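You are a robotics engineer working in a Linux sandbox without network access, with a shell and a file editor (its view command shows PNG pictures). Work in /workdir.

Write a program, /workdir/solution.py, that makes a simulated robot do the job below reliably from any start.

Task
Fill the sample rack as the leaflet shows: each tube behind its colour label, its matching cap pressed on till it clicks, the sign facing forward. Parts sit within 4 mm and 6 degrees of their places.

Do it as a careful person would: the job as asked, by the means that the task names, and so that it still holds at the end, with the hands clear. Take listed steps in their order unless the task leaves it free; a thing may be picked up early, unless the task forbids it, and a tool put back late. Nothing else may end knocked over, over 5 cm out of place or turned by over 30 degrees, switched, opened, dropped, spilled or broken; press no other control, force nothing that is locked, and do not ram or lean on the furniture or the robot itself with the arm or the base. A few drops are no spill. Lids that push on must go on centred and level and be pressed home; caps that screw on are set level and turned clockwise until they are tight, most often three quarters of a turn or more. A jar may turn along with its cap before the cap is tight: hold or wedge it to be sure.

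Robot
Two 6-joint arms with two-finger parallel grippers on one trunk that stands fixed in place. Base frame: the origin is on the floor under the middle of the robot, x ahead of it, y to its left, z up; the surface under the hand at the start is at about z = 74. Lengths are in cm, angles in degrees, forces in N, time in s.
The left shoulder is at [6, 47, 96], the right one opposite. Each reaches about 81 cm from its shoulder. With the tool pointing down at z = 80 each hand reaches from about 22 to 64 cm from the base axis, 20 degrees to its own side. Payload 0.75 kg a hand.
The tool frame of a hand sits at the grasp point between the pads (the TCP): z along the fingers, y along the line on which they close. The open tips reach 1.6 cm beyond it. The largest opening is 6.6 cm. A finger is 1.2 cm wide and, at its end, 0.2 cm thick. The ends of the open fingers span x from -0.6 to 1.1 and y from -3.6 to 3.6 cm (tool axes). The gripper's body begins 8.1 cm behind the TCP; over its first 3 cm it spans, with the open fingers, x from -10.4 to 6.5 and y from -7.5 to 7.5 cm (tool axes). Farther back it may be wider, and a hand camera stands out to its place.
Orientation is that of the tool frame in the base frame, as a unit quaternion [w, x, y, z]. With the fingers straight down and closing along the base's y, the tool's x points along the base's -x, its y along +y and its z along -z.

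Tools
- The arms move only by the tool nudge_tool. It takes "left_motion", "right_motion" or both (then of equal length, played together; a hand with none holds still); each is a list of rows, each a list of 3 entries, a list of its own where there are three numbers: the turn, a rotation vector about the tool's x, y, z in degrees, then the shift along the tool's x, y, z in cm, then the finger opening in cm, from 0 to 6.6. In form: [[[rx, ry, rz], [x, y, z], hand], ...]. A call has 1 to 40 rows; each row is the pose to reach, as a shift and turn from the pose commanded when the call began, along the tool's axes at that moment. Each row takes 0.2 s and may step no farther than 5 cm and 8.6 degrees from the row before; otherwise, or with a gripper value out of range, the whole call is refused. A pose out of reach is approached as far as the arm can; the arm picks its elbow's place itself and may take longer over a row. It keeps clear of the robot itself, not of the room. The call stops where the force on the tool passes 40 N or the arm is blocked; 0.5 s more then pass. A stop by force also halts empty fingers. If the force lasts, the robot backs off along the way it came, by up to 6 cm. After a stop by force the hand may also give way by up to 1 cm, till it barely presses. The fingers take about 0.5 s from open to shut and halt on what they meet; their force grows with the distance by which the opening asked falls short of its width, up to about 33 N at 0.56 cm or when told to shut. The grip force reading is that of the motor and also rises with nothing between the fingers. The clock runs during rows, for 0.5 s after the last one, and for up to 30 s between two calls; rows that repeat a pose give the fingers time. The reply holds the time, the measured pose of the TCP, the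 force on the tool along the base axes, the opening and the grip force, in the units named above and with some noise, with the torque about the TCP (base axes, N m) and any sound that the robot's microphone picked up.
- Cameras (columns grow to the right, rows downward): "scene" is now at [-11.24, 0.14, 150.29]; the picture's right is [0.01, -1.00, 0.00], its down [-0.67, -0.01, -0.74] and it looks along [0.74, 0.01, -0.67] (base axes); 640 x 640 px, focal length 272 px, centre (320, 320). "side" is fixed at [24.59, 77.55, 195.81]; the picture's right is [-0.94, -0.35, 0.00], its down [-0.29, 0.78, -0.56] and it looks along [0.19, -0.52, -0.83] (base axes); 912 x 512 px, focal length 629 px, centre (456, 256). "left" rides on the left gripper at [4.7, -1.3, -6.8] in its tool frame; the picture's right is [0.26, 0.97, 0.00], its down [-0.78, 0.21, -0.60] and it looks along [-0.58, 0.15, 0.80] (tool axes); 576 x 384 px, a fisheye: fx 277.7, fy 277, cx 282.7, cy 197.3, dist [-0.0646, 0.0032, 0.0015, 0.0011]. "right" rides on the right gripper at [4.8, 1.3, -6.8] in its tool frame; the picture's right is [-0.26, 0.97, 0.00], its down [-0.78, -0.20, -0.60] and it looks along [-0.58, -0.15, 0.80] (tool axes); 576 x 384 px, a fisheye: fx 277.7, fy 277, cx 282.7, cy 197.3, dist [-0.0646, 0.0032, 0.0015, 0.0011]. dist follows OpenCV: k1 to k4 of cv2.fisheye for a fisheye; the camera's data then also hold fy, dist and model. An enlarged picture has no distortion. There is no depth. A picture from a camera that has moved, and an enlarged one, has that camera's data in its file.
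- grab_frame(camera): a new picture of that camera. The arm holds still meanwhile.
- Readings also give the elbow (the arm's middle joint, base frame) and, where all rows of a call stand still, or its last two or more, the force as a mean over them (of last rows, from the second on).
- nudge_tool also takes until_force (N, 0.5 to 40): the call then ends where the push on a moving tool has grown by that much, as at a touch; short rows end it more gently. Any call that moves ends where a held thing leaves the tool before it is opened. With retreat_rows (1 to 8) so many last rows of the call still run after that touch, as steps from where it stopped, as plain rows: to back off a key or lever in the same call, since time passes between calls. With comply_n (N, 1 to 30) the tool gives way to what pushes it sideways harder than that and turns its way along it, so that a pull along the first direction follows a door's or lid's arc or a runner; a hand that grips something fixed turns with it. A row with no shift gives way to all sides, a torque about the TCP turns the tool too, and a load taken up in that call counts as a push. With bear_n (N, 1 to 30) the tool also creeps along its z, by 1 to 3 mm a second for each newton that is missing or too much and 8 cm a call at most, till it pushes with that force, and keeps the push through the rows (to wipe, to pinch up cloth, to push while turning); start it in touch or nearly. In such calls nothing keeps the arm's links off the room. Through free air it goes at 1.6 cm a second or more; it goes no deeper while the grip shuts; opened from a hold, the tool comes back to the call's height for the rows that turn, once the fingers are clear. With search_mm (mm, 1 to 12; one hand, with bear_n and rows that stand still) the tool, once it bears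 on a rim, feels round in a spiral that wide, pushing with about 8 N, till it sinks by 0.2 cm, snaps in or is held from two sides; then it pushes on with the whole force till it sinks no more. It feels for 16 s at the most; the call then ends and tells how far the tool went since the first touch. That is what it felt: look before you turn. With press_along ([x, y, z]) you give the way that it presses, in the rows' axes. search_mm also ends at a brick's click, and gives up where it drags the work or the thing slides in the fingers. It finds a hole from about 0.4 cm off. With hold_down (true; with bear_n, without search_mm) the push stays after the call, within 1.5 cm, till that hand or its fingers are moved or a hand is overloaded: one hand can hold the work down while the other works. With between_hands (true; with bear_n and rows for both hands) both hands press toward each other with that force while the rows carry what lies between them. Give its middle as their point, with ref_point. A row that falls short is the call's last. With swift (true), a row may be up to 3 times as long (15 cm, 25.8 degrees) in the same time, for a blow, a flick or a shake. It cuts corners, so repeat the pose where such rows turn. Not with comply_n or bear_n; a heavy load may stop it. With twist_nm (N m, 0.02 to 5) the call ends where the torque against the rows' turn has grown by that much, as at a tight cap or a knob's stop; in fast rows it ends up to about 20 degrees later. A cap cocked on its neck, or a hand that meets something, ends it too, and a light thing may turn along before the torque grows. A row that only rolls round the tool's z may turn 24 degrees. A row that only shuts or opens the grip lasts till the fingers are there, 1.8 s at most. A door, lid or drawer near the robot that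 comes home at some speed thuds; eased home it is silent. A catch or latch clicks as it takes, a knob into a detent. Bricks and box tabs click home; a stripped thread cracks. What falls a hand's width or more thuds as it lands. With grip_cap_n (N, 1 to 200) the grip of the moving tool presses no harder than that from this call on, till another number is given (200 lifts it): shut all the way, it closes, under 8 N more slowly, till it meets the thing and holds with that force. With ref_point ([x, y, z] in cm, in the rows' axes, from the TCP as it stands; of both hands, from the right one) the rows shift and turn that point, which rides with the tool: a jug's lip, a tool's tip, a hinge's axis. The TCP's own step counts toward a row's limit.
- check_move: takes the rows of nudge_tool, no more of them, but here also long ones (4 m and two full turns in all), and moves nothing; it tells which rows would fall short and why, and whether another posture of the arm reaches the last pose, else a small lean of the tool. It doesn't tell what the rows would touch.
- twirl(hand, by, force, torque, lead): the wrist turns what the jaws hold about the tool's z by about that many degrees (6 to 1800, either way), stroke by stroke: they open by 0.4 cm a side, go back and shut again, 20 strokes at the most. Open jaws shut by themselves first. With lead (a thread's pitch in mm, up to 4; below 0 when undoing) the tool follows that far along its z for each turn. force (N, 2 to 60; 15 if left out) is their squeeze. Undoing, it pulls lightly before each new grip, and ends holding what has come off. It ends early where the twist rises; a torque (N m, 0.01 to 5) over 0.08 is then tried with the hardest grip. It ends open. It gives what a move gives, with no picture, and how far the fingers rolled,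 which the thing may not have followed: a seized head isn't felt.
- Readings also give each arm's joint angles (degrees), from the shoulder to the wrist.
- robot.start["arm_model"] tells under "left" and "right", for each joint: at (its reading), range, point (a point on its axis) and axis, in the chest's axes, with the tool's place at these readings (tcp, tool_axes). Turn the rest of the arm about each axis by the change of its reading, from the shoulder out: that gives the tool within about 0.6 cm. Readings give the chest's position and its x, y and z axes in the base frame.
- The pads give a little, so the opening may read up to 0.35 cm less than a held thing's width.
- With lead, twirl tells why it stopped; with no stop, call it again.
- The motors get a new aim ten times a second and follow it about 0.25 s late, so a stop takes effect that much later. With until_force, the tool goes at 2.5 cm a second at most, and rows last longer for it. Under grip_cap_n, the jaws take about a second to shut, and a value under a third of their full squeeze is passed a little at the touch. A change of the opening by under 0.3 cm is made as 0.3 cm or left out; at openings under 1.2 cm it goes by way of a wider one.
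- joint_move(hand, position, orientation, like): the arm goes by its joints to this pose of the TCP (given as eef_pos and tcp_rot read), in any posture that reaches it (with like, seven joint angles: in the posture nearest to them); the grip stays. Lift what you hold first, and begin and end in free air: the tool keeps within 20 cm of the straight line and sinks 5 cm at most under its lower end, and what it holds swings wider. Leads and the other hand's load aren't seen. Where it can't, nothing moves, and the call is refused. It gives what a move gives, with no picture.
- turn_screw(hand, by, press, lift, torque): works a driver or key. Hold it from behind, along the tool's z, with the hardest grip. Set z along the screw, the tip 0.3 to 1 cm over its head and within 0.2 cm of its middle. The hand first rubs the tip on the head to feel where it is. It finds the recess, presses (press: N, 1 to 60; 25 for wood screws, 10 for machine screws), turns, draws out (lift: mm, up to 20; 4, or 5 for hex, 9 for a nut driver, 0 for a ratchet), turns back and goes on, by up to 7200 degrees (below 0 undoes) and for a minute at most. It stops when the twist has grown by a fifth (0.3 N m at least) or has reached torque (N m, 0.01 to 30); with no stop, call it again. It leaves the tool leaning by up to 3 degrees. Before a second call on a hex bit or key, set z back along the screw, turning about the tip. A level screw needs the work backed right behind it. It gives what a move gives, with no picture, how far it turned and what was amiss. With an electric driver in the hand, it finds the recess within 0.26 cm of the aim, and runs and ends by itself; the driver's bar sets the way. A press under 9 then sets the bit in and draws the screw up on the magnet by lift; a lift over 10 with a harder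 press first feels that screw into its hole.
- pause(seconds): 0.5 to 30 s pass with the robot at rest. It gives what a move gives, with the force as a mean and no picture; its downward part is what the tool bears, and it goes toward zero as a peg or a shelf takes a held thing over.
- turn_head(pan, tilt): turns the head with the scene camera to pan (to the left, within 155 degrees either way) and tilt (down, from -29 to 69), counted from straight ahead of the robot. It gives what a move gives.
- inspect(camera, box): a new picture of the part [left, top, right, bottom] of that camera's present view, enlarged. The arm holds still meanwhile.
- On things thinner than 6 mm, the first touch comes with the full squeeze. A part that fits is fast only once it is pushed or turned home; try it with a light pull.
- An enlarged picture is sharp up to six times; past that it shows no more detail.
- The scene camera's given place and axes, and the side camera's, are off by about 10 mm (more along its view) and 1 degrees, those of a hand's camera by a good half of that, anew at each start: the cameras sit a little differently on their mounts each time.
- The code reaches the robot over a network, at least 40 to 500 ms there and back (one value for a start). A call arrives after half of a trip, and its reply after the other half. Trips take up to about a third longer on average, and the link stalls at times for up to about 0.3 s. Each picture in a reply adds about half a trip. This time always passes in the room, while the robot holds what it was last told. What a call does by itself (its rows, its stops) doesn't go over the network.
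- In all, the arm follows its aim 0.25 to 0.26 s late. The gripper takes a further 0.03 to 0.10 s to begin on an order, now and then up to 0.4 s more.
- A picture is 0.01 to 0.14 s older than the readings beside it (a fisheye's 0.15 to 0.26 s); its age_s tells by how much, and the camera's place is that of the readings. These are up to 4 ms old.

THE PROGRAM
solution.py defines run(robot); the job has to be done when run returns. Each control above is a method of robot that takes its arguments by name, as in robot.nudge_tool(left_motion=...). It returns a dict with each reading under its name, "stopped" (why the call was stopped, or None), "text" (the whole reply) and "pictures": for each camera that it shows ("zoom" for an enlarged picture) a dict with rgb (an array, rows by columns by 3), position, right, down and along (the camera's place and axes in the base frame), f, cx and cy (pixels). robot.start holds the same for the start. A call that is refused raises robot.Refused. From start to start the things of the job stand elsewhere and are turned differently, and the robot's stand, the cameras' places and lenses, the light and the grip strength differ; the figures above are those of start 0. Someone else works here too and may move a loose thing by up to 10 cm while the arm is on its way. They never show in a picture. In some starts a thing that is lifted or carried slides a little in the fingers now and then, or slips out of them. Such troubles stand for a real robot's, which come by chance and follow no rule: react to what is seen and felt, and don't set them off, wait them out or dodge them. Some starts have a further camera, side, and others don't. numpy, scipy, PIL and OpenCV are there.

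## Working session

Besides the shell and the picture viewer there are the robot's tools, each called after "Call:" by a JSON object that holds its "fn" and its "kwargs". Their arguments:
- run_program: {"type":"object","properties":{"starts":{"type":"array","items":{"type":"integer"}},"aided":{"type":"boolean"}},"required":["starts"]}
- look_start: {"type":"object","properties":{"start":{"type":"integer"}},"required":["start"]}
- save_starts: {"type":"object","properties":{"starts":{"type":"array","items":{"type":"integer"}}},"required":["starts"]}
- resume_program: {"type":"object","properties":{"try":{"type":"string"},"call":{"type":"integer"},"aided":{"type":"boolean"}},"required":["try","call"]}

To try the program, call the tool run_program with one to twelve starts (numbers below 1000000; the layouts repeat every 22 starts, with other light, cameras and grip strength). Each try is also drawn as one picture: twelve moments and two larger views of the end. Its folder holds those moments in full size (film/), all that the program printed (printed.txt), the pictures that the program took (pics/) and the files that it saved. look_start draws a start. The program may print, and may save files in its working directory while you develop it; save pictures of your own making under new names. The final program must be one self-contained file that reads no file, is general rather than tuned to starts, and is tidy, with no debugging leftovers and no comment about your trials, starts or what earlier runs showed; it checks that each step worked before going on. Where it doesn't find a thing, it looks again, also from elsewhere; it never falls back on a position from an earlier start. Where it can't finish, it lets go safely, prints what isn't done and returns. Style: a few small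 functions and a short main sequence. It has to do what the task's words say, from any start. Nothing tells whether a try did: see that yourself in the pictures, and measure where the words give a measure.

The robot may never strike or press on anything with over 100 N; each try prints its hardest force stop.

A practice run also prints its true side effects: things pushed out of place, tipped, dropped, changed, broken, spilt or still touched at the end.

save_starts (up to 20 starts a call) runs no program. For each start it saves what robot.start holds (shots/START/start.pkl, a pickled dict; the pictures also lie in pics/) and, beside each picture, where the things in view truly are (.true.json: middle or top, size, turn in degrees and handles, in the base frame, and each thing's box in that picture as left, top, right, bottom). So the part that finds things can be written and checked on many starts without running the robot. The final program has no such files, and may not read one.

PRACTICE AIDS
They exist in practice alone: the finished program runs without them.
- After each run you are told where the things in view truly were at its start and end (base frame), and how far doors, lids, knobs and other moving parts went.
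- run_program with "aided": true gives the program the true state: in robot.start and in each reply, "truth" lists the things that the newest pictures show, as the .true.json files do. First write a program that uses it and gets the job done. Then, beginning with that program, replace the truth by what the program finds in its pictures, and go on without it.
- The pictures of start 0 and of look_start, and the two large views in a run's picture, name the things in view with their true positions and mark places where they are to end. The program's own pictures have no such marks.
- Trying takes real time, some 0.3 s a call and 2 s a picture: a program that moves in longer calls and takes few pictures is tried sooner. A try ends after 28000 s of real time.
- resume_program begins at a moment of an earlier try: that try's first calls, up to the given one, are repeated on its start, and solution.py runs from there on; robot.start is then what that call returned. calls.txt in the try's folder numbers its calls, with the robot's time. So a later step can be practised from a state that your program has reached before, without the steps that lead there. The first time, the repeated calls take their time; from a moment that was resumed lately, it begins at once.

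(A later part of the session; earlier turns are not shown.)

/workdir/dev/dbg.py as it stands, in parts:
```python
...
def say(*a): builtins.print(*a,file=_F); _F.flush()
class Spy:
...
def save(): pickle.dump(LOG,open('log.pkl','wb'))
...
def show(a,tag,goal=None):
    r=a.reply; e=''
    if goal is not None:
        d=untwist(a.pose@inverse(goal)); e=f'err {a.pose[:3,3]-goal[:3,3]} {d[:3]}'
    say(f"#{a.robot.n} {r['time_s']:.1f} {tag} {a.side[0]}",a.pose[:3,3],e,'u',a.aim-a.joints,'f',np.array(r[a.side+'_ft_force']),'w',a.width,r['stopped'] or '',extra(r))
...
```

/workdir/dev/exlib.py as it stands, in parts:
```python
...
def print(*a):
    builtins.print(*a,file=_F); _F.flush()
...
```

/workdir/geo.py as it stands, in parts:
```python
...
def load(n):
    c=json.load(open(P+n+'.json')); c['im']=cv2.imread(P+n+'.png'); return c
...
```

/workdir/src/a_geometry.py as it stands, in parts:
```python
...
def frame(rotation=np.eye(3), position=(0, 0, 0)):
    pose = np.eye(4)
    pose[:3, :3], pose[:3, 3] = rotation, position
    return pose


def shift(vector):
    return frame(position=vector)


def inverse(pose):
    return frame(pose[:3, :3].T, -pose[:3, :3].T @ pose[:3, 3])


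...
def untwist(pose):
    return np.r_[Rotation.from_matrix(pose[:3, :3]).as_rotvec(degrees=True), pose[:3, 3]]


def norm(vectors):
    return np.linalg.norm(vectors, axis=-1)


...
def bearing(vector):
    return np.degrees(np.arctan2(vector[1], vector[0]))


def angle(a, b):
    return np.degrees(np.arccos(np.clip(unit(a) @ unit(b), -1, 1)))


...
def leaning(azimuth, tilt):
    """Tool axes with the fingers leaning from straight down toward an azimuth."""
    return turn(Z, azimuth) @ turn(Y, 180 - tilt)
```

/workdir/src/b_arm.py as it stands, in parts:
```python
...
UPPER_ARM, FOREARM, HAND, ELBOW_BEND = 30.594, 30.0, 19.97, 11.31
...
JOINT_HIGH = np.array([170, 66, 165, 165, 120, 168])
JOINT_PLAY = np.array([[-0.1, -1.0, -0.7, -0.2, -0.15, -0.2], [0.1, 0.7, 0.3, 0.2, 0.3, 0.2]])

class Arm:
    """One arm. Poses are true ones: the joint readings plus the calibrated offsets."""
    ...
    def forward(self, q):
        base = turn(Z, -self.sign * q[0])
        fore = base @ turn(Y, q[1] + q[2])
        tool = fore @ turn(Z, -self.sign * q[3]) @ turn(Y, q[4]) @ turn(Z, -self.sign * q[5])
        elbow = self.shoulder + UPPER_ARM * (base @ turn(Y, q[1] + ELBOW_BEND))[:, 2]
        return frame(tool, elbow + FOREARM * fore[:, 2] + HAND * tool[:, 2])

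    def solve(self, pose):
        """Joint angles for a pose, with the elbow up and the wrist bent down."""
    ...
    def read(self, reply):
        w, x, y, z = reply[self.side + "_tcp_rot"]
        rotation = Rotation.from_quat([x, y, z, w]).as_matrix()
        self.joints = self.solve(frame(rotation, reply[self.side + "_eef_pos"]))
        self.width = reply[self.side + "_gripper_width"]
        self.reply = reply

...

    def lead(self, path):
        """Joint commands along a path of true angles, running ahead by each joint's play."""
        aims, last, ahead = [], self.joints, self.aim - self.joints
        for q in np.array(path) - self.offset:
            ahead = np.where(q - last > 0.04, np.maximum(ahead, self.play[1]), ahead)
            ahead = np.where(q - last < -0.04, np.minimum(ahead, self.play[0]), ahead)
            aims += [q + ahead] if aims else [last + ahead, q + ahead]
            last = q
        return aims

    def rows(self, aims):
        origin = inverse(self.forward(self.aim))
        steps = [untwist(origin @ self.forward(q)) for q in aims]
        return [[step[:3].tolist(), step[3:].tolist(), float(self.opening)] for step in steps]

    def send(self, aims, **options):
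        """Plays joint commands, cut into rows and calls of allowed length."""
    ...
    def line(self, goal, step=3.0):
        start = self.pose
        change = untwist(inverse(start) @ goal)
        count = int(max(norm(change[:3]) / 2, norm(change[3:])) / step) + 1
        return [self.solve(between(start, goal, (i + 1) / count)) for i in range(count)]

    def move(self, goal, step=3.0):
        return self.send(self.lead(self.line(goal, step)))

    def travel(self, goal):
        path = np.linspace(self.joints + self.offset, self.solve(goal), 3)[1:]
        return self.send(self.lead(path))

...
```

```bash
cd /workdir && cat > b5.py <<'E'
import pickle,sys
exec(open('/workdir/src/a_geometry.py').read()+open('/workdir/src/b_arm.py').read())
np.set_printoptions(precision=2,suppress=True,linewidth=200)
L=pickle.load(open(sys.argv[1]+'/log.pkl','rb'))
class Rb: start=L[0]
a=Arm(Rb,'left'); q0=None
for d in L[2:]:
    a.read(d); qr=np.array(d['left_joint angles'])[[0,1,3,4,5,6]]
    e=np.array(d['left_elbow'])-a.shoulder
    if q0 is None: q0=d['aim']
    if d['tag'] in('-1','+1','-4','+4','big1'): print(d['time_s'],d['tag'],(d['aim']-q0),(qr-q0),np.array([-bearing(e),angle(e,Z)-ELBOW_BEND])-d['aim'][:2],norm(e).round(2))
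E
python3 b5.py runs/009_start19; head -c 900 runs/009_start19/calls.txt
```

```text
32.3 big1 [-0.  4.  0.  0.  0.  0.] [ 0.13  4.02  0.7   0.   -0.42 -0.  ] [ 0.18 -0.03] 30.52
36.2 +1 [-0.   4.4  0.   0.   0.   0. ] [ 0.03  4.72  0.8   0.   -0.22 -0.1 ] [0.01 0.27] 30.56
37.0 +1 [-0.   4.8  0.   0.   0.   0. ] [ 0.03  4.82  0.7   0.   -0.32 -0.1 ] [ 0.24 -0.06] 30.61
37.8 +1 [-0.   5.2  0.   0.   0.   0. ] [ 0.03  5.52  0.7   0.   -0.02 -0.1 ] [0.06 0.22] 30.62
38.5 +1 [-0.   5.6  0.   0.   0.   0. ] [ 0.03  5.72  0.7   0.   -0.02 -0.1 ] [ 0.11 -0.09] 30.55
41.4 -1 [-0.   5.2  0.   0.   0.   0. ] [ 0.03  5.72  0.5   0.    0.28 -0.1 ] [0.07 0.51] 30.63
42.1 -1 [-0.   4.8  0.   0.   0.   0. ] [ 0.03  5.72  0.5   0.    0.38 -0.1 ] [0.07 0.91] 30.63
42.9 -1 [-0.   4.4  0.   0.   0.   0. ] [ 0.03  5.72  0.4  -0.1   0.28 -0.1 ] [0.07 1.31] 30.63
43.7 -1 [-0.  4.  0.  0.  0.  0.] [ 0.03  5.72  0.4   0.    0.18 -0.  ] [0.07 1.71] 30.63
44.4 -1 [-0.   3.6  0.   0.   0.   0. ] [ 0.03  5.72  0.5   0.    0.18 -0.  ] [-0.13  2.01] 30.58
45.2 -1 [-0.   3.2  0.   0.   0.   0. ] [ 0.03  5.72  0.4  -0.1   0.18  0.1 ] [0.1  2.34] 30.55
46.0 -1 [-0.   2.8  0.   0.   0.   0. ] [0.03 5.52 0.4  0.   0.28 0.1 ] [0.1  2.63] 30.64
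46.7 -1 [-0.   2.4  0.   0.   0.   0. ] [ 0.03  5.02  0.4  -0.3   0.28  0.2 ] [-0.    2.58] 30.56
47.5 -1 [-0.  2.  0.  0.  0.  0.] [0.03 4.62 0.4  0.1  0.18 0.2 ] [0.08 2.52] 30.63
48.3 -1 [-0.   1.6  0.   0.   0.   0. ] [ 0.03  4.32  0.4  -0.1   0.18  0.2 ] [0.04 2.58] 30.64
49.1 -1 [-0.   1.2  0.   0.   0.   0. ] [ 0.03  3.92  0.4  -0.1   0.58  0.2 ] [0.02 2.55] 30.55
49.9 -1 [-0.   0.8  0.   0.   0.   0. ] [ 0.03  3.32  0.4  -0.1   0.18  0.2 ] [0.07 2.55] 30.61
50.7 -1 [-0.   0.4  0.   0.   0.   0. ] [ 0.03  3.12  0.4  -0.1   0.38  0.2 ] [0.12 2.59] 30.62
51.4 -1 [-0.  0.  0.  0.  0.  0.] [ 0.03  2.42  0.4  -0.1   0.18  0.2 ] [0.04 2.46] 30.65
102.4 +4 [-0.    0.    0.    0.    1.65  0.  ] [ 0.03  1.52  0.3   0.    1.58 -0.  ] [0.07 1.35] 30.58
103.2 +4 [-0.   0.   0.   0.   1.8  0. ] [ 0.03  1.52  0.3   0.    1.88 -0.  ] [0.07 1.35] 30.58
103.9 +4 [-0.    0.    0.    0.    1.95  0.  ] [ 0.03  1.52  0.3   0.    1.88 -0.  ] [0.07 1.35] 30.58
104.7 +4 [-0.   0.   0.   0.   2.1  0. ] [ 0.03  1.52  0.5   0.    1.88 -0.  ] [0.07 1.35] 30.58
107.6 -4 [-0.    0.    0.    0.    1.95  0.  ] [ 0.03  1.42  0.6   0.    1.88 -0.  ] [0.07 1.35] 30.58
108.3 -4 [-0.   0.   0.   0.   1.8  0. ] [0.03 1.42 0.6  0.   1.88 0.1 ] [0.07 1.35] 30.58
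109.1 -4 [-0.    0.    0.    0.    1.65  0.  ] [0.03 1.42 0.4  0.   2.08 0.1 ] [0.07 1.35] 30.58
109.9 -4 [-0.   0.   0.   0.   1.5  0. ] [ 0.13  1.42  0.3  -0.2   2.08  0.3 ] [0.07 1.35] 30.58
110.6 -4 [-0.    0.    0.    0.    1.35  0.  ] [ 0.13  1.42  0.3  -0.2   1.58  0.3 ] [0.07 1.35] 30.58
111.4 -4 [-0.   0.   0.   0.   1.2  0. ] [ 0.13  1.42  0.3  -0.2   1.58  0.3 ] [0.07 1.35] 30.58
112.2 -4 [-0.    0.    0.    0.    1.05  0.  ] [ 0.13  1.42  0.3  -0.2   1.58  0.3 ] [0.07 1.35] 30.58
113.0 -4 [-0.   0.   0.   0.   0.9  0. ] [ 0.13  1.42  0.2  -0.1   1.68  0.3 ] [0.07 1.35] 30.58
113.8 -4 [-0.    0.    0.    0.    0.75  0.  ] [ 0.13  1.42  0.3  -0.1   1.28  0.2 ] [0.07 1.35] 30.58
114.6 -4 [-0.   0.   0.   0.   0.6  0. ] [0.13 1.42 0.3  0.   1.28 0.2 ] [0.07 1.35] 30.58
115.4 -4 [-0.    0.    0.    0.    0.45  0.  ] [0.13 1.42 0.2  0.   1.28 0.3 ] [0.07 1.35] 30.58
116.2 -4 [-0.   0.   0.   0.   0.3  0. ] [ 0.13  1.42  0.1  -0.1   1.18  0.3 ] [0.07 1.35] 30.58
116.9 -4 [-0.    0.    0.    0.    0.15  0.  ] [0.13 1.42 0.1  0.   0.38 0.2 ] [0.07 1.35] 30.58
117.7 -4 [-0.  0.  0.  0.  0.  0.] [0.13 1.42 0.1  0.   0.38 0.2 ] [0.07 1.35] 30.58
1 1.4 s joint_move
2 3.0 s joint_move
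3 4.0 s pause
4 5.0 s pause
5 6.1 s pause
6 7.2 s pause
7 8.2 s pause
8 9.3 s pause
9 10.0 s nudge_tool
10 11.1 s pause
11 12.4 s pause
12 13.4 s pause
13 14.2 s nudge_tool
14 14.9 s nudge_tool
15 15.7 s nudge_tool
16 16.5 s nudge_tool
17 17.5 s pause
18 18.6 s pause
19 19.4 s nudge_tool
20 20.1 s nudge_tool
21 20.9 s nudge_tool
22 21.6 s nudge_tool
23 22.4 s nudge_tool
24 23.2 s nudge_tool
25 23.9 s nudge_tool
26 24.7 s nudge_tool
27 25.5 s nudge_tool
28 26.2 s nudge_tool
29 27.0 s nudge_tool
30 27.8 s nudge_tool
31 28.6 s nudge_tool
32 29.3 s nudge_tool
33 30.4 s pause
34 31.4 s pause
35 32.3 s nudge_tool
36 33.4 s pause
37 34.4 s pause
38 35.5 s pause
39 36.2 s nudge_tool
40 37.0 s nudge_tool
41 37.8 s nudge_tool
42 38.5 s nudge_tool
43 39.6 s pause
44 40.6 s pause
45 41.4 s nudge_tool
46 42.1 s nudge_tool
47 42.9 s nudge_tool
48 43.7 s nudge_tool
```

```bash
cd /workdir && python3 - <<'E'
s=open('src/b_arm.py').read()
a=s.index('    def lead(self, path):'); b=s.index('    def rows(self, aims):')
s=s[:a]+'''    def slack(self, q):
        """How far the command lies from each joint as it creeps down (row 0) or up (row 1)."""
        reach = UPPER_ARM * np.sin(np.radians(q[1] + ELBOW_BEND)) + FOREARM * np.sin(np.radians(q[1] + q[2]))
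        return self.play + reach * SHOULDER_LOAD

    def lead(self, path):
        """Joint commands along a path of true angles, and the way each joint turns last."""
        aims, last, way = [], self.joints, np.zeros(6)
        for q in np.array(path) - self.offset:
            way = np.where(abs(q - last) > 0.08, np.sign(q - last), way)
            ahead = np.choose(way > 0, self.slack(q))
            aims += [np.where(way == 0, self.aim, angles + ahead) for angles in ([q] if aims else [last, q])]
            last = np.where(abs(q - last) > 0.08, q, last)
        return aims, way

    def follow(self, path, free=True):
        """Follows a path of true joint angles; in free air it also learns the joints' play."""
        aims, way = self.lead(path)
        self.send(aims + aims[-1:])
        if free:
            surplus = self.aim - self.joints - self.slack(self.joints)
            self.play += np.clip(surplus, -1, 1) * [way < 0, way > 0]
            self.play += np.maximum(self.play[0] - self.play[1], 0) * [way > 0, way < 0] * [[-1], [1]]
        return self.reply

'''+s[b:]
s=s.replace('''JOINT_PLAY = np.array([[-0.1, -1.0, -0.7, -0.2, -0.15, -0.2], [0.1, 0.7, 0.3, 0.2, 0.3, 0.2]])''','''JOINT_PLAY = np.array([[-0.1, -0.6, -0.7, -0.1, -0.3, -0.1], [0.1, 0.55, -0.1, 0.1, 0.1, 0.1]])
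SHOULDER_LOAD = np.outer([-0.044, -0.016], [0, 1, 0, 0, 0, 0])''')
s=s.replace('''    def move(self, goal, step=3.0):
        return self.send(self.lead(self.line(goal, step)))''','''    def move(self, goal, step=3.0, free=True):
        return self.follow(self.line(goal, step), free)''')
s=s.replace('''        path = np.linspace(self.joints + self.offset, self.solve(goal), 3)[1:]
        return self.send(self.lead(path))''','''        return self.follow([self.solve(goal)])

    def anchor(self):
        """Makes the commanded pose known again by commanding the present one outright."""
        self.aim = self.joints + self.slack(self.joints).mean(0)
        pose = self.forward(self.aim)
        x, y, z, w = Rotation.from_matrix(pose[:3, :3]).as_quat()
        self.read(self.robot.joint_move(hand=self.side, position=pose[:3, 3].tolist(),
                                        orientation=[w, x, y, z], like=np.insert(self.aim, 2, 0).tolist()))''')
open('src/b_arm.py','w').write(s)
E
cat > dev/e5.py <<'E'
def run(robot):
    robot=Spy(robot)
    A=Arm(robot,'left'),Arm(robot,'right')
    rng=np.random.default_rng(1)
    for a in A: a.anchor(); a.travel(frame(leaning(0,0),[30,45*a.sign,105]))
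    for L in A:
      for p in ([35,10,95],[42,-3,95],[55,35,97],[32,35,90]):
        p=np.array(p)*[1,L.sign,1]
        T=frame(leaning(bearing(p-L.shoulder),22),p); L.travel(shift([0,0,4])@T); show(L,'travel',shift([0,0,4])@T)
        L.move(T); show(L,'down',T)
        for k in range(4):
            T=shift(rng.normal(0,.2,3)*(k>0))@T
            for i in range(3): L.move(T); show(L,'fine%d'%i,T)
        for k in range(4):
            T=shift([0,0,-.6])@T; L.move(T,.3); show(L,'dz',T)
        for k in range(2):
            T=shift([0,0,2])@T; L.move(T); show(L,'up',T)
        say(L.play.ravel())
      L.move(shift([0,0,10])@T); L.travel(frame(leaning(0,0),[30,45*L.sign,105]))
    save()
E
cat src/a_geometry.py src/b_arm.py dev/dbg.py dev/e5.py > solution.py
cat > b6.py <<'E'
import re,sys,numpy as np,collections
np.set_printoptions(precision=2,suppress=True,linewidth=200)
D=collections.defaultdict(list)
for f in sys.argv[1:]:
  for l in open(f+'/out.txt'):
    m=re.match(r'#\d+ \S+ (\w+) . \[.*?\] err \[(.*?)\] \[(.*?)\]',l)
    if m: D[m[1]].append(list(map(float,(m[2]+' '+m[3]).split())))
    else: print(l.rstrip())
for k,v in D.items():
    v=np.array(v); print(k,len(v),'mean',v.mean(0),'rms',np.sqrt((v**2).mean(0)),'xy pct',np.percentile(np.hypot(v[:,0],v[:,1]),[50,80,95]))
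E
```

```text
(no output)
```

Call:
{"fn": "run_program", "kwargs": {"starts": [19,11], "aided": true}}

```text
start 19: the program ran to its end; ended at 223 s after 168 calls; force stops 0; side effects: none; picture: runs/010_start19/film.png
truly, at the start (base frame, cm): sample rack middle [53.7, -1.3, 79.9], turned -88.0 degrees; black button tube middle [65.3, 37.8, 78.8], turned -74.0 degrees; red button tube middle [42.0, -13.3, 78.8], turned -108.0 degrees; blue button tube middle [49.9, 26.4, 78.8], turned -68.0 degrees; yellow button tube middle [52.6, -32.8, 78.8], turned 135.0 degrees; green button tube middle [62.2, 24.7, 78.8], turned -76.0 degrees; pink button tube middle [59.1, -35.6, 78.8], turned -93.0 degrees; orange button tube middle [66.2, 11.0, 78.8], turned -108.0 degrees; purple button tube middle [54.2, -20.8, 78.8], turned -60.0 degrees; header sign middle [74.3, 30.1, 79.2], turned -118.0 degrees; black tube cap middle [41.1, -27.8, 75.0], turned 75.0 degrees; red tube cap middle [34.8, 32.7, 75.0], turned -13.0 degrees; blue tube cap middle [53.7, -43.8, 75.0], turned 167.0 degrees; yellow tube cap middle [35.1, 10.4, 75.0], turned -120.0 degrees; green tube cap middle [45.1, -21.6, 75.0], turned 68.0 degrees; pink tube cap middle [45.9, 18.6, 75.0], turned -166.0 degrees
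truly, at the end (base frame, cm): sample rack middle [53.7, -1.3, 79.9], turned -88.0 degrees; black button tube middle [65.3, 37.8, 78.8], turned -74.0 degrees; red button tube middle [42.0, -13.3, 78.8], turned -108.0 degrees; blue button tube middle [49.9, 26.4, 78.8], turned -68.0 degrees; yellow button tube middle [52.6, -32.8, 78.8], turned 135.0 degrees; green button tube middle [62.2, 24.7, 78.8], turned -76.0 degrees; pink button tube middle [59.1, -35.6, 78.8], turned -93.0 degrees; orange button tube middle [66.2, 11.0, 78.8], turned -108.0 degrees; purple button tube middle [54.2, -20.8, 78.8], turned -60.0 degrees; header sign middle [74.3, 30.1, 79.2], turned -118.0 degrees; black tube cap middle [41.1, -27.8, 75.0], turned 75.0 degrees; red tube cap middle [34.8, 32.7, 75.0], turned -13.0 degrees; blue tube cap middle [53.7, -43.8, 75.0], turned 167.0 degrees; yellow tube cap middle [35.1, 10.4, 75.0], turned -120.0 degrees; green tube cap middle [45.1, -21.6, 75.0], turned 68.0 degrees; pink tube cap middle [45.9, 18.6, 75.0], turned -166.0 degrees

start 11: the program crashed; ended at 1 s after 2 calls; force stops 0; side effects: none; picture: runs/010_start11/film.png
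truly, at the start (base frame, cm): sample rack middle [56.2, -1.5, 79.9], turned -92.0 degrees; black button tube middle [63.2, 43.3, 78.8], turned -76.0 degrees; red button tube middle [57.3, -20.4, 78.8], turned -95.0 degrees; blue button tube middle [52.6, 26.6, 78.8], turned -88.0 degrees; yellow button tube middle [58.3, -33.3, 78.8], turned -83.0 degrees; green button tube middle [52.1, 37.8, 78.8], turned -121.0 degrees; pink button tube middle [54.6, -37.8, 78.8], turned -3.0 degrees; orange button tube middle [55.8, 21.9, 78.8], turned -104.0 degrees; purple button tube middle [51.7, -27.4, 78.8], turned -110.0 degrees; header sign middle [62.0, 29.5, 79.2], turned -89.0 degrees; black tube cap middle [33.2, -18.6, 75.0], turned 107.0 degrees; red tube cap middle [40.1, 32.4, 75.0], turned -48.0 degrees; blue tube cap middle [35.3, -39.5, 75.0], turned -145.0 degrees; yellow tube cap middle [41.5, 17.8, 75.0], turned -104.0 degrees; green tube cap middle [39.6, -16.2, 75.0], turned 67.0 degrees; pink tube cap middle [34.8, 23.6, 75.0], turned 131.0 degrees
truly, at the end (base frame, cm): sample rack middle [56.2, -1.5, 79.9], turned -92.0 degrees; black button tube middle [63.2, 43.3, 78.8], turned -76.0 degrees; red button tube middle [57.3, -20.4, 78.8], turned -95.0 degrees; blue button tube middle [52.6, 26.6, 78.8], turned -88.0 degrees; yellow button tube middle [58.3, -33.3, 78.8], turned -83.0 degrees; green button tube middle [52.1, 37.8, 78.8], turned -121.0 degrees; pink button tube middle [54.6, -37.8, 78.8], turned -3.0 degrees; orange button tube middle [55.8, 21.9, 78.8], turned -104.0 degrees; purple button tube middle [51.7, -27.4, 78.8], turned -110.0 degrees; header sign middle [62.0, 29.5, 79.2], turned -89.0 degrees; black tube cap middle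 [33.2, -18.6, 75.0], turned 107.0 degrees; red tube cap middle [40.1, 32.4, 75.0], turned -48.0 degrees; blue tube cap middle [35.3, -39.5, 75.0], turned -145.0 degrees; yellow tube cap middle [41.5, 17.8, 75.0], turned -104.0 degrees; green tube cap middle [39.6, -16.2, 75.0], turned 67.0 degrees; pink tube cap middle [34.8, 23.6, 75.0], turned 131.0 degrees
Traceback (most recent call last):
  File "solution.py", line 247, in run
    for a in A: a.anchor(); a.travel(frame(leaning(0,0),[30,45*a.sign,105]))
                            ~~~~~~~~^^^^^^^^^^^^^^^^^^^^^^^^^^^^^^^^^^^^^^^^
  File "solution.py", line 189, in travel
    return self.follow([self.solve(goal)])
           ~~~~~~~~~~~^^^^^^^^^^^^^^^^^^^^
  File "solution.py", line 154, in follow
    self.send(aims + aims[-1:])
    ~~~~~~~~~^^^^^^^^^^^^^^^^^^
  File "solution.py", line 175, in send
    self.read(self.robot.nudge_tool(**{self.side + "_motion": self.rows(part)}, **options))
              ~~~~~~~~~~~~~~~~~~~~~^^^^^^^^^^^^^^^^^^^^^^^^^^^^^^^^^^^^^^^^^^^^^^^^^^^^^^^
  File "solution.py", line 230, in f
    r=getattr(s._r,name)(**kw); s.n+=1; s._keep(name,kw,r); return r
Refused: row 2 steps farther than a row can; nothing moved
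```

```bash
cd /workdir && python3 b6.py runs/010_start19; sed -E 's/ [lr] \[[^]]*\]//; s/ w 6.*  / /; s/ f \[[^]]*\]//' runs/010_start19/out.txt | cut -c1-170 | sed -n '22,42p'
```

```text
[-0.08 -0.4  -0.59 -0.31 -0.31 -0.22  0.14  0.36 -0.06  0.2  -0.31  0.09]
[-0.03 -0.84 -0.31 -0.08 -0.05  0.16  0.16  0.45 -0.26  0.09  0.09  0.16]
[-0.03 -0.36 -0.72  0.19 -0.28 -0.14 -0.03  0.58 -0.08  0.19 -0.12 -0.14]
[-0.   -0.57 -0.84 -0.06 -0.26 -0.4  -0.    0.42 -0.08 -0.06  0.29 -0.23]
[-0.34 -0.54 -0.64  0.01 -0.44 -0.16  0.05  0.51  0.11  0.32 -0.14  0.18]
[-0.22 -0.29 -1.43  0.15 -0.43 -0.03  0.    0.29  0.54  0.15  0.29 -0.02]
[-0.11 -0.3  -0.71 -0.26 -0.26  0.28  0.2   0.49 -0.15 -0.2  -0.26  0.52]
[-0.28 -0.32 -0.85 -0.28 -0.22 -0.57 -0.16  0.67 -0.04  0.37 -0.1  -0.07]
travel 8 mean [ 0.01  0.02 -0.06 -0.03  0.04 -0.09] rms [0.21 0.19 0.3  0.17 0.27 0.19] xy pct [0.22 0.36 0.46]
down 8 mean [-0.13 -0.12 -0.05  0.01  0.06 -0.26] rms [0.2  0.18 0.22 0.26 0.2  0.39] xy pct [0.25 0.32 0.39]
fine0 32 mean [ 0.04  0.03 -0.03  0.06  0.01  0.01] rms [0.14 0.13 0.2  0.24 0.29 0.24] xy pct [0.15 0.25 0.34]
fine1 32 mean [-0.02  0.03 -0.02  0.03  0.01  0.04] rms [0.1  0.1  0.15 0.3  0.23 0.2 ] xy pct [0.09 0.2  0.28]
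fine2 32 mean [ 0.   -0.02  0.02 -0.04 -0.01 -0.05] rms [0.09 0.12 0.14 0.23 0.26 0.22] xy pct [0.12 0.19 0.25]
dz 32 mean [-0.01 -0.01 -0.04 -0.01  0.02 -0.03] rms [0.15 0.12 0.18 0.27 0.25 0.19] xy pct [0.13 0.21 0.32]
up 16 mean [-0.01  0.01  0.07  0.06 -0.02 -0.05] rms [0.09 0.14 0.2  0.28 0.19 0.24] xy pct [0.14 0.22 0.28]
#25 34.7 travel err [-0.04 -0.14 -0.09] [-0.16 -0.08 -0.09] u [ 0.04 -0.58 -0.67  0.18  0.02 -0.23] 
#26 36.1 down err [-0.07 -0.26  0.05] [-0.23 -0.07 -0.36] u [-0.23 -3.06  0.48  0.03 -0.34  0.03] 
#27 37.3 fine0 err [ 0.03  0.06 -0.08] [0.19 0.14 0.07] u [-0.17 -3.19  0.63 -0.31 -0.56  0.08] 
#28 38.4 fine1 err [-0.    0.29 -0.21] [0.3  0.11 0.14] u [-0.1  -2.82 -0.36 -0.22 -0.03  0.08] 
#29 39.6 fine2 err [0.01 0.12 0.19] [-0.14  0.06  0.15] u [ 0.14 -0.22 -0.97  0.07  0.05  0.05] 
#30 40.8 fine0 err [-0.11 -0.1   0.02] [-0.26  0.22 -0.15] u [ 0.12 -0.19 -1.01 -0.25  0.07 -0.07] 
#31 41.9 fine1 err [-0.02 -0.03 -0.02] [-0.04 -0.14 -0.17] u [ 0.1  -0.15 -1.17 -0.26  0.29  0.22] 
#32 43.1 fine2 err [ 0.01 -0.07 -0.01] [-0.1  -0.26 -0.21] u [ 0.09 -0.19 -1.16 -0.21  0.64  0.38] 
#33 44.4 fine0 err [-0.05  0.25 -0.05] [0.64 0.09 0.34] u [ 0.1  -2.67 -0.6   0.22  0.16 -0.05] 
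#34 45.5 fine1 err [-0.01  0.01  0.24] [ 0.08 -0.06  0.09] u [ 0.1  -0.14 -0.79  0.22 -0.48 -0.23] 
#35 46.7 fine2 err [-0.01 -0.19 -0.03] [-0.28  0.08 -0.39] u [ 0.15 -0.45 -0.24 -0.17 -0.4   0.22] 
#36 48.1 fine0 err [ 0.41  0.09 -0.2 ] [ 0.   -0.12  0.35] u [ 0.16 -3.1   0.14 -0.16 -0.28  0.19] 
#37 49.3 fine1 err [-0.07  0.24 -0.05] [0.45 0.16 0.15] u [ 0.19 -2.84 -0.31  0.03 -0.1   0.08] 
#38 50.4 fine2 err [-0.19 -0.18 -0.26] [-0.04  0.    0.17] u [-0.13 -0.25 -1.11  0.19  0.17 -0.31] 
#39 51.8 dz err [-0.52 -0.33 -0.15] [-0.01  0.35 -0.35] u [-0.34 -0.33 -0.39 -0.05  0.16 -0.46] 
#40 53.4 dz err [0.18 0.12 0.03] [-0.08 -0.02 -0.35] u [-0.05 -0.3  -0.46 -0.46  0.25  0.26] 
#41 55.0 dz err [0.07 0.08 0.06] [ 0.44 -0.09  0.19] u [ 0.16 -0.42  0.03 -0.02 -0.38 -0.01] 
#42 56.5 dz err [-0.15  0.05 -0.55] [ 0.48  0.12 -0.1 ] u [ 0.04 -0.63 -0.54  0.19 -0.05 -0.09] 
#43 57.7 up err [-0.01 -0.28  0.12] [-0.28 -0.02 -0.01] u [-0.18 -3.23 -0.26  0.09  0.02 -0.14] 
#44 58.9 up err [ 0.11  0.07 -0.01] [-0.01 -0.03 -0.08] u [-0.03 -3.22 -0.31 -0.08  0.09  0.16] 
[-0.03 -0.84 -0.31 -0.08 -0.05  0.16  0.16  0.45 -0.26  0.09  0.09  0.16]
```

```bash
cd /workdir && cat > b5.py <<'E'
import pickle,sys
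exec(open('/workdir/src/a_geometry.py').read()+open('/workdir/src/b_arm.py').read())
np.set_printoptions(precision=2,suppress=True,linewidth=200)
L=pickle.load(open(sys.argv[1]+'/log.pkl','rb'))
class Rb: start=L[0]
a=Arm(Rb,'left'); q0=None
for d in L[2:]:
    a.read(d); qr=np.array(d['left_joint angles'])[[0,1,3,4,5,6]]
    if q0 is None: q0=d['aim']
    T=a.forward(a.joints); J=np.array([np.r_[(a.forward(a.joints+e*1e-3)-T)[:3,3]/100,np.radians(untwist(a.forward(a.joints+e*1e-3)@inverse(T))[:3])]/np.radians(1e-3) for e in np.eye(6)])
    if d['tag'] in('-1','-4','+4','-0'): print(d['tag'],(d['aim']-qr),'tau',J@np.r_[d['left_ft_force'],d['left_moment']],d['left_ft_force'],d['left_moment'])
E
python3 b5.py runs/009_start19
```

```text
-0 [ 0.07 -0.62 -0.2  -0.   -0.08  0.1 ] tau [ 0.04 -1.27 -1.24  0.05 -0.48  0.02] [0.8, -1.3, 2.3] [-0.04, 0.01, 0.01]
-0 [-0.03 -0.62 -0.2  -0.   -0.08  0.1 ] tau [ 0.04 -0.9   0.17 -0.01  0.42 -0.01] [-1.9, 2.6, 1.5] [-0.05, -0.06, 0.0]
-0 [-0.13 -0.62 -0.2  -0.   -0.08  0.1 ] tau [ 0.25  0.06  1.55  0.06  1.09 -0.01] [-3.9, 4.8, -0.3] [-0.06, -0.06, 0.0]
-0 [-0.23 -0.62 -0.2  -0.   -0.08  0.2 ] tau [ 0.33 -0.85 -0.39  0.05  0.03 -0.01] [-0.9, 0.2, 1.6] [0.05, -0.03, 0.01]
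-0 [-0.33 -0.62 -0.2   0.1  -0.28 -0.2 ] tau [ 0.13 -0.32  1.58  0.1   1.19  0.03] [-4.5, 6.0, 0.2] [-0.19, -0.07, 0.01]
-0 [-0.33 -0.62 -0.2   0.1  -0.38 -0.2 ] tau [0.47 0.07 1.52 0.18 0.97 0.02] [-4.3, 4.6, -0.6] [-0.21, -0.11, 0.01]
-0 [-0.43 -0.62 -0.2   0.1  -0.38 -0.2 ] tau [ 0.52 -0.24  1.61  0.18  1.16 -0.  ] [-5.0, 5.5, 0.0] [-0.19, -0.11, -0.01]
-0 [-0.33 -0.62 -0.2   0.1  -0.38  0.  ] tau [ 0.47 -0.19  1.86  0.07  1.43 -0.01] [-5.4, 6.1, 0.2] [0.0, -0.11, 0.02]
-0 [-0.33 -0.62 -0.1   0.1  -0.38 -0.1 ] tau [ 0.38 -0.7   0.84  0.04  1.07 -0.03] [-3.4, 3.6, 1.8] [0.28, 0.1, 0.0]
-0 [-0.23 -0.72 -0.1  -0.   -0.28 -0.1 ] tau [ 0.57 -1.01  0.29  0.1   0.72 -0.06] [-2.9, 2.4, 2.2] [0.19, 0.07, -0.04]
-0 [-0.23 -0.72 -0.2  -0.1  -0.28  0.  ] tau [ 0.81 -0.9  -0.41  0.17  0.18 -0.02] [-1.5, -0.5, 2.1] [0.25, 0.07, 0.01]
-0 [-0.23 -0.72 -0.2  -0.1  -0.28  0.1 ] tau [-0.24 -1.42 -0.69 -0.1   0.18  0.01] [-0.1, 0.8, 3.1] [0.24, 0.12, 0.03]
-0 [-0.13 -0.72 -0.2  -0.2  -0.28  0.3 ] tau [-0.35 -0.25  0.59 -0.14  0.59 -0.02] [-1.2, 2.8, 0.6] [0.08, 0.02, -0.01]
-0 [-0.23 -0.72 -0.2  -0.2  -0.28  0.3 ] tau [ 0.51  0.18  2.04  0.12  1.45 -0.01] [-5.3, 5.7, -0.4] [0.01, -0.05, 0.01]
-1 [-0.03 -0.52 -0.5  -0.   -0.28  0.1 ] tau [ 0.15  1.1   4.22  0.04  2.57 -0.03] [-8.7, 11.6, -1.3] [-0.24, -0.16, -0.03]
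-1 [-0.03 -0.92 -0.5  -0.   -0.38  0.1 ] tau [-0.23  2.35  4.18  0.    2.12  0.07] [-6.3, 9.2, -3.8] [-0.21, -0.1, 0.06]
-1 [-0.03 -1.32 -0.4   0.1  -0.28  0.1 ] tau [-0.13 -0.17 -0.75  0.02 -0.35  0.02] [1.9, -2.2, 0.5] [0.15, 0.19, 0.0]
-1 [-0.03 -1.72 -0.4  -0.   -0.18  0.  ] tau [-0.16 -0.2  -3.25 -0.13 -2.21 -0.03] [7.8, -10.2, -0.3] [0.24, 0.08, -0.01]
-1 [-0.03 -2.12 -0.5  -0.   -0.18  0.  ] tau [-0.04  1.53 -0.27 -0.06 -0.86  0.  ] [2.8, -3.8, -3.5] [-0.08, -0.13, 0.02]
-1 [-0.03 -2.52 -0.4   0.1  -0.18 -0.1 ] tau [ 0.02  1.14 -2.18 -0.08 -1.91 -0.02] [7.0, -9.7, -2.7] [0.25, 0.07, 0.0]
-1 [-0.03 -2.72 -0.4  -0.   -0.28 -0.1 ] tau [-0.06  2.08 -0.86 -0.08 -1.57 -0.02] [5.0, -6.7, -5.0] [-0.16, -0.19, 0.0]
-1 [-0.03 -2.62 -0.4   0.3  -0.28 -0.2 ] tau [-0.31  2.01 -0.52  0.01 -1.26  0.06] [4.5, -5.3, -4.6] [-0.21, -0.04, 0.03]
-1 [-0.03 -2.62 -0.4  -0.1  -0.18 -0.2 ] tau [ 0.46  0.9  -2.42  0.1  -1.98 -0.03] [6.6, -10.5, -2.0] [0.24, 0.13, -0.02]
-1 [-0.03 -2.72 -0.4   0.1  -0.18 -0.2 ] tau [-0.07  1.29 -1.34  0.04 -1.4   0.03] [5.3, -7.1, -2.7] [0.07, 0.12, 0.01]
-1 [-0.03 -2.72 -0.4   0.1  -0.58 -0.2 ] tau [-0.24  2.43  0.19 -0.02 -0.91  0.04] [3.4, -4.0, -5.2] [-0.2, -0.1, 0.03]
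-1 [-0.03 -2.52 -0.4   0.1  -0.18 -0.2 ] tau [-0.63  1.14 -2.03 -0.17 -1.94 -0.  ] [7.5, -8.3, -2.6] [-0.01, 0.03, -0.01]
-1 [-0.03 -2.72 -0.4   0.1  -0.38 -0.2 ] tau [-0.25  2.87  0.26 -0.09 -1.03 -0.  ] [4.0, -4.7, -6.0] [-0.18, -0.15, 0.0]
-1 [-0.03 -2.42 -0.4   0.1  -0.18 -0.2 ] tau [-0.19  1.33 -2.06 -0.07 -1.9  -0.  ] [7.4, -9.6, -2.4] [0.19, 0.13, 0.0]
+4 [-0.03 -1.52 -0.3  -0.    0.07  0.  ] tau [ 0.01  0.7   0.02  0.02 -0.35  0.01] [0.9, -1.3, -1.6] [-0.13, -0.08, 0.01]
+4 [-0.03 -1.52 -0.3  -0.   -0.08  0.  ] tau [-0.22 -0.22 -1.75 -0.01 -1.42  0.06] [3.8, -4.7, -0.2] [-0.25, -0.14, 0.05]
+4 [-0.03 -1.52 -0.3  -0.    0.07  0.  ] tau [ 0.01 -0.31 -2.38  0.08 -1.73  0.05] [5.0, -7.0, 0.3] [-0.1, 0.0, 0.03]
+4 [-0.03 -1.52 -0.5  -0.    0.22  0.  ] tau [ 0.1  -0.98 -3.06  0.08 -1.78  0.02] [5.7, -8.2, 2.1] [0.17, 0.18, 0.01]
-4 [-0.03 -1.42 -0.6  -0.    0.07  0.  ] tau [-0.46 -0.47 -1.61 -0.07 -1.    0.03] [3.8, -3.8, 0.9] [0.01, 0.1, 0.01]
-4 [-0.03 -1.42 -0.6  -0.   -0.08 -0.1 ] tau [-0.51  1.2   1.11 -0.12  0.31 -0.  ] [0.0, 1.7, -2.4] [-0.11, -0.01, -0.02]
-4 [-0.03 -1.42 -0.4  -0.   -0.43 -0.1 ] tau [0.32 1.93 3.33 0.19 1.63 0.04] [-5.5, 6.5, -3.9] [-0.23, -0.07, 0.02]
-4 [-0.13 -1.42 -0.3   0.2  -0.58 -0.3 ] tau [-0.15  0.48 -0.3  -0.01 -0.3  -0.02] [1.9, -2.0, -0.6] [0.11, 0.16, -0.04]
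-4 [-0.13 -1.42 -0.3   0.2  -0.23 -0.3 ] tau [ 0.12 -0.65 -2.23 -0.03 -1.27 -0.05] [4.3, -6.2, 1.6] [0.24, 0.11, -0.03]
-4 [-0.13 -1.42 -0.3   0.2  -0.38 -0.3 ] tau [ 0.01  0.8  -0.14 -0.05 -0.4  -0.02] [1.6, -2.2, -1.5] [0.04, -0.03, -0.01]
-4 [-0.13 -1.42 -0.3   0.2  -0.53 -0.3 ] tau [-0.49  0.84  0.04 -0.22 -0.26 -0.02] [2.0, -1.2, -1.5] [0.08, -0.02, 0.0]
-4 [-0.13 -1.42 -0.2   0.1  -0.78 -0.3 ] tau [ 0.11  1.83  1.64 -0.06  0.64 -0.05] [-1.0, 1.1, -3.1] [0.18, 0.02, -0.02]
-4 [-0.13 -1.42 -0.3   0.1  -0.53 -0.2 ] tau [ 0.07  0.05 -1.44 -0.04 -0.95 -0.04] [3.6, -5.1, 0.3] [0.23, 0.11, -0.03]
-4 [-0.13 -1.42 -0.3  -0.   -0.68 -0.2 ] tau [ 0.01  0.95  0.5  -0.1   0.14 -0.06] [0.5, -0.6, -1.4] [0.21, 0.05, -0.04]
-4 [-0.13 -1.42 -0.2  -0.   -0.83 -0.3 ] tau [ 0.38  1.82  3.01  0.06  1.55 -0.04] [-4.8, 5.5, -3.4] [-0.01, -0.07, -0.02]
-4 [-0.13 -1.42 -0.1   0.1  -0.88 -0.3 ] tau [-0.13  1.35  2.37  0.03  1.36 -0.01] [-3.1, 4.8, -2.2] [0.06, 0.15, -0.04]
-4 [-0.13 -1.42 -0.1  -0.   -0.23 -0.2 ] tau [ 0.57 -0.91 -2.33  0.12 -1.24 -0.01] [3.4, -6.5, 2.1] [0.25, 0.1, 0.01]
-4 [-0.13 -1.42 -0.1  -0.   -0.38 -0.2 ] tau [ 0.5   0.22 -0.19  0.08 -0.25 -0.02] [0.0, -1.6, -0.5] [0.01, -0.09, 0.01]
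```

```bash
cd /workdir && cat > dev/e6.py <<'E'
def run(robot):
    robot=Spy(robot)
    L,R=Arm(robot,'left'),Arm(robot,'right')
    L.anchor()
    p=np.array([38,8,100.]); L.travel(frame(leaning(bearing(p-L.shoulder),22),p))
    for name,st,n in (('roll',[0,0,.1,0,0,0],22),('lat',[0,0,0,0,.03,0],22),('pitch',[0,.1,0,0,0,0],22),('zero',[0]*6,6)):
        T0=L.pose; out=[]
        for i in range(n):
            L.read(robot.nudge_tool(left_motion=[[st[:3],st[3:],6.6]]))
            say(name,untwist(inverse(T0)@L.pose),L.reply['left_joint angles'],L.reply['left_ft_force'])
    save()
E
cat src/a_geometry.py src/b_arm.py dev/dbg.py dev/e6.py > solution.py
```

```text
(no output)
```

Call:
{"fn": "run_program", "kwargs": {"starts": [19], "aided": true}}

```text
start 19: the program ran to its end; ended at 59 s after 74 calls; force stops 0; side effects: none; picture: runs/011_start19/film.png
truly, at the start (base frame, cm): sample rack middle [53.7, -1.3, 79.9], turned -88.0 degrees; black button tube middle [65.3, 37.8, 78.8], turned -74.0 degrees; red button tube middle [42.0, -13.3, 78.8], turned -108.0 degrees; blue button tube middle [49.9, 26.4, 78.8], turned -68.0 degrees; yellow button tube middle [52.6, -32.8, 78.8], turned 135.0 degrees; green button tube middle [62.2, 24.7, 78.8], turned -76.0 degrees; pink button tube middle [59.1, -35.6, 78.8], turned -93.0 degrees; orange button tube middle [66.2, 11.0, 78.8], turned -108.0 degrees; purple button tube middle [54.2, -20.8, 78.8], turned -60.0 degrees; header sign middle [74.3, 30.1, 79.2], turned -118.0 degrees; black tube cap middle [41.1, -27.8, 75.0], turned 75.0 degrees; red tube cap middle [34.8, 32.7, 75.0], turned -13.0 degrees; blue tube cap middle [53.7, -43.8, 75.0], turned 167.0 degrees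; yellow tube cap middle [35.1, 10.4, 75.0], turned -120.0 degrees; green tube cap middle [45.1, -21.6, 75.0], turned 68.0 degrees; pink tube cap middle [45.9, 18.6, 75.0], turned -166.0 degrees
truly, at the end (base frame, cm): sample rack middle [53.7, -1.3, 79.9], turned -88.0 degrees; black button tube middle [65.3, 37.8, 78.8], turned -74.0 degrees; red button tube middle [42.0, -13.3, 78.8], turned -108.0 degrees; blue button tube middle [49.9, 26.4, 78.8], turned -68.0 degrees; yellow button tube middle [52.6, -32.8, 78.8], turned 135.0 degrees; green button tube middle [62.2, 24.7, 78.8], turned -76.0 degrees; pink button tube middle [59.1, -35.6, 78.8], turned -93.0 degrees; orange button tube middle [66.2, 11.0, 78.8], turned -108.0 degrees; purple button tube middle [54.2, -20.8, 78.8], turned -60.0 degrees; header sign middle [74.3, 30.1, 79.2], turned -118.0 degrees; black tube cap middle [41.1, -27.8, 75.0], turned 75.0 degrees; red tube cap middle [34.8, 32.7, 75.0], turned -13.0 degrees; blue tube cap middle [53.7, -43.8, 75.0], turned 167.0 degrees; yellow tube cap middle [35.1, 10.4, 75.0], turned -120.0 degrees; green tube cap middle [45.1, -21.6, 75.0], turned 68.0 degrees; pink tube cap middle [45.9, 18.6, 75.0], turned -166.0 degrees
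```

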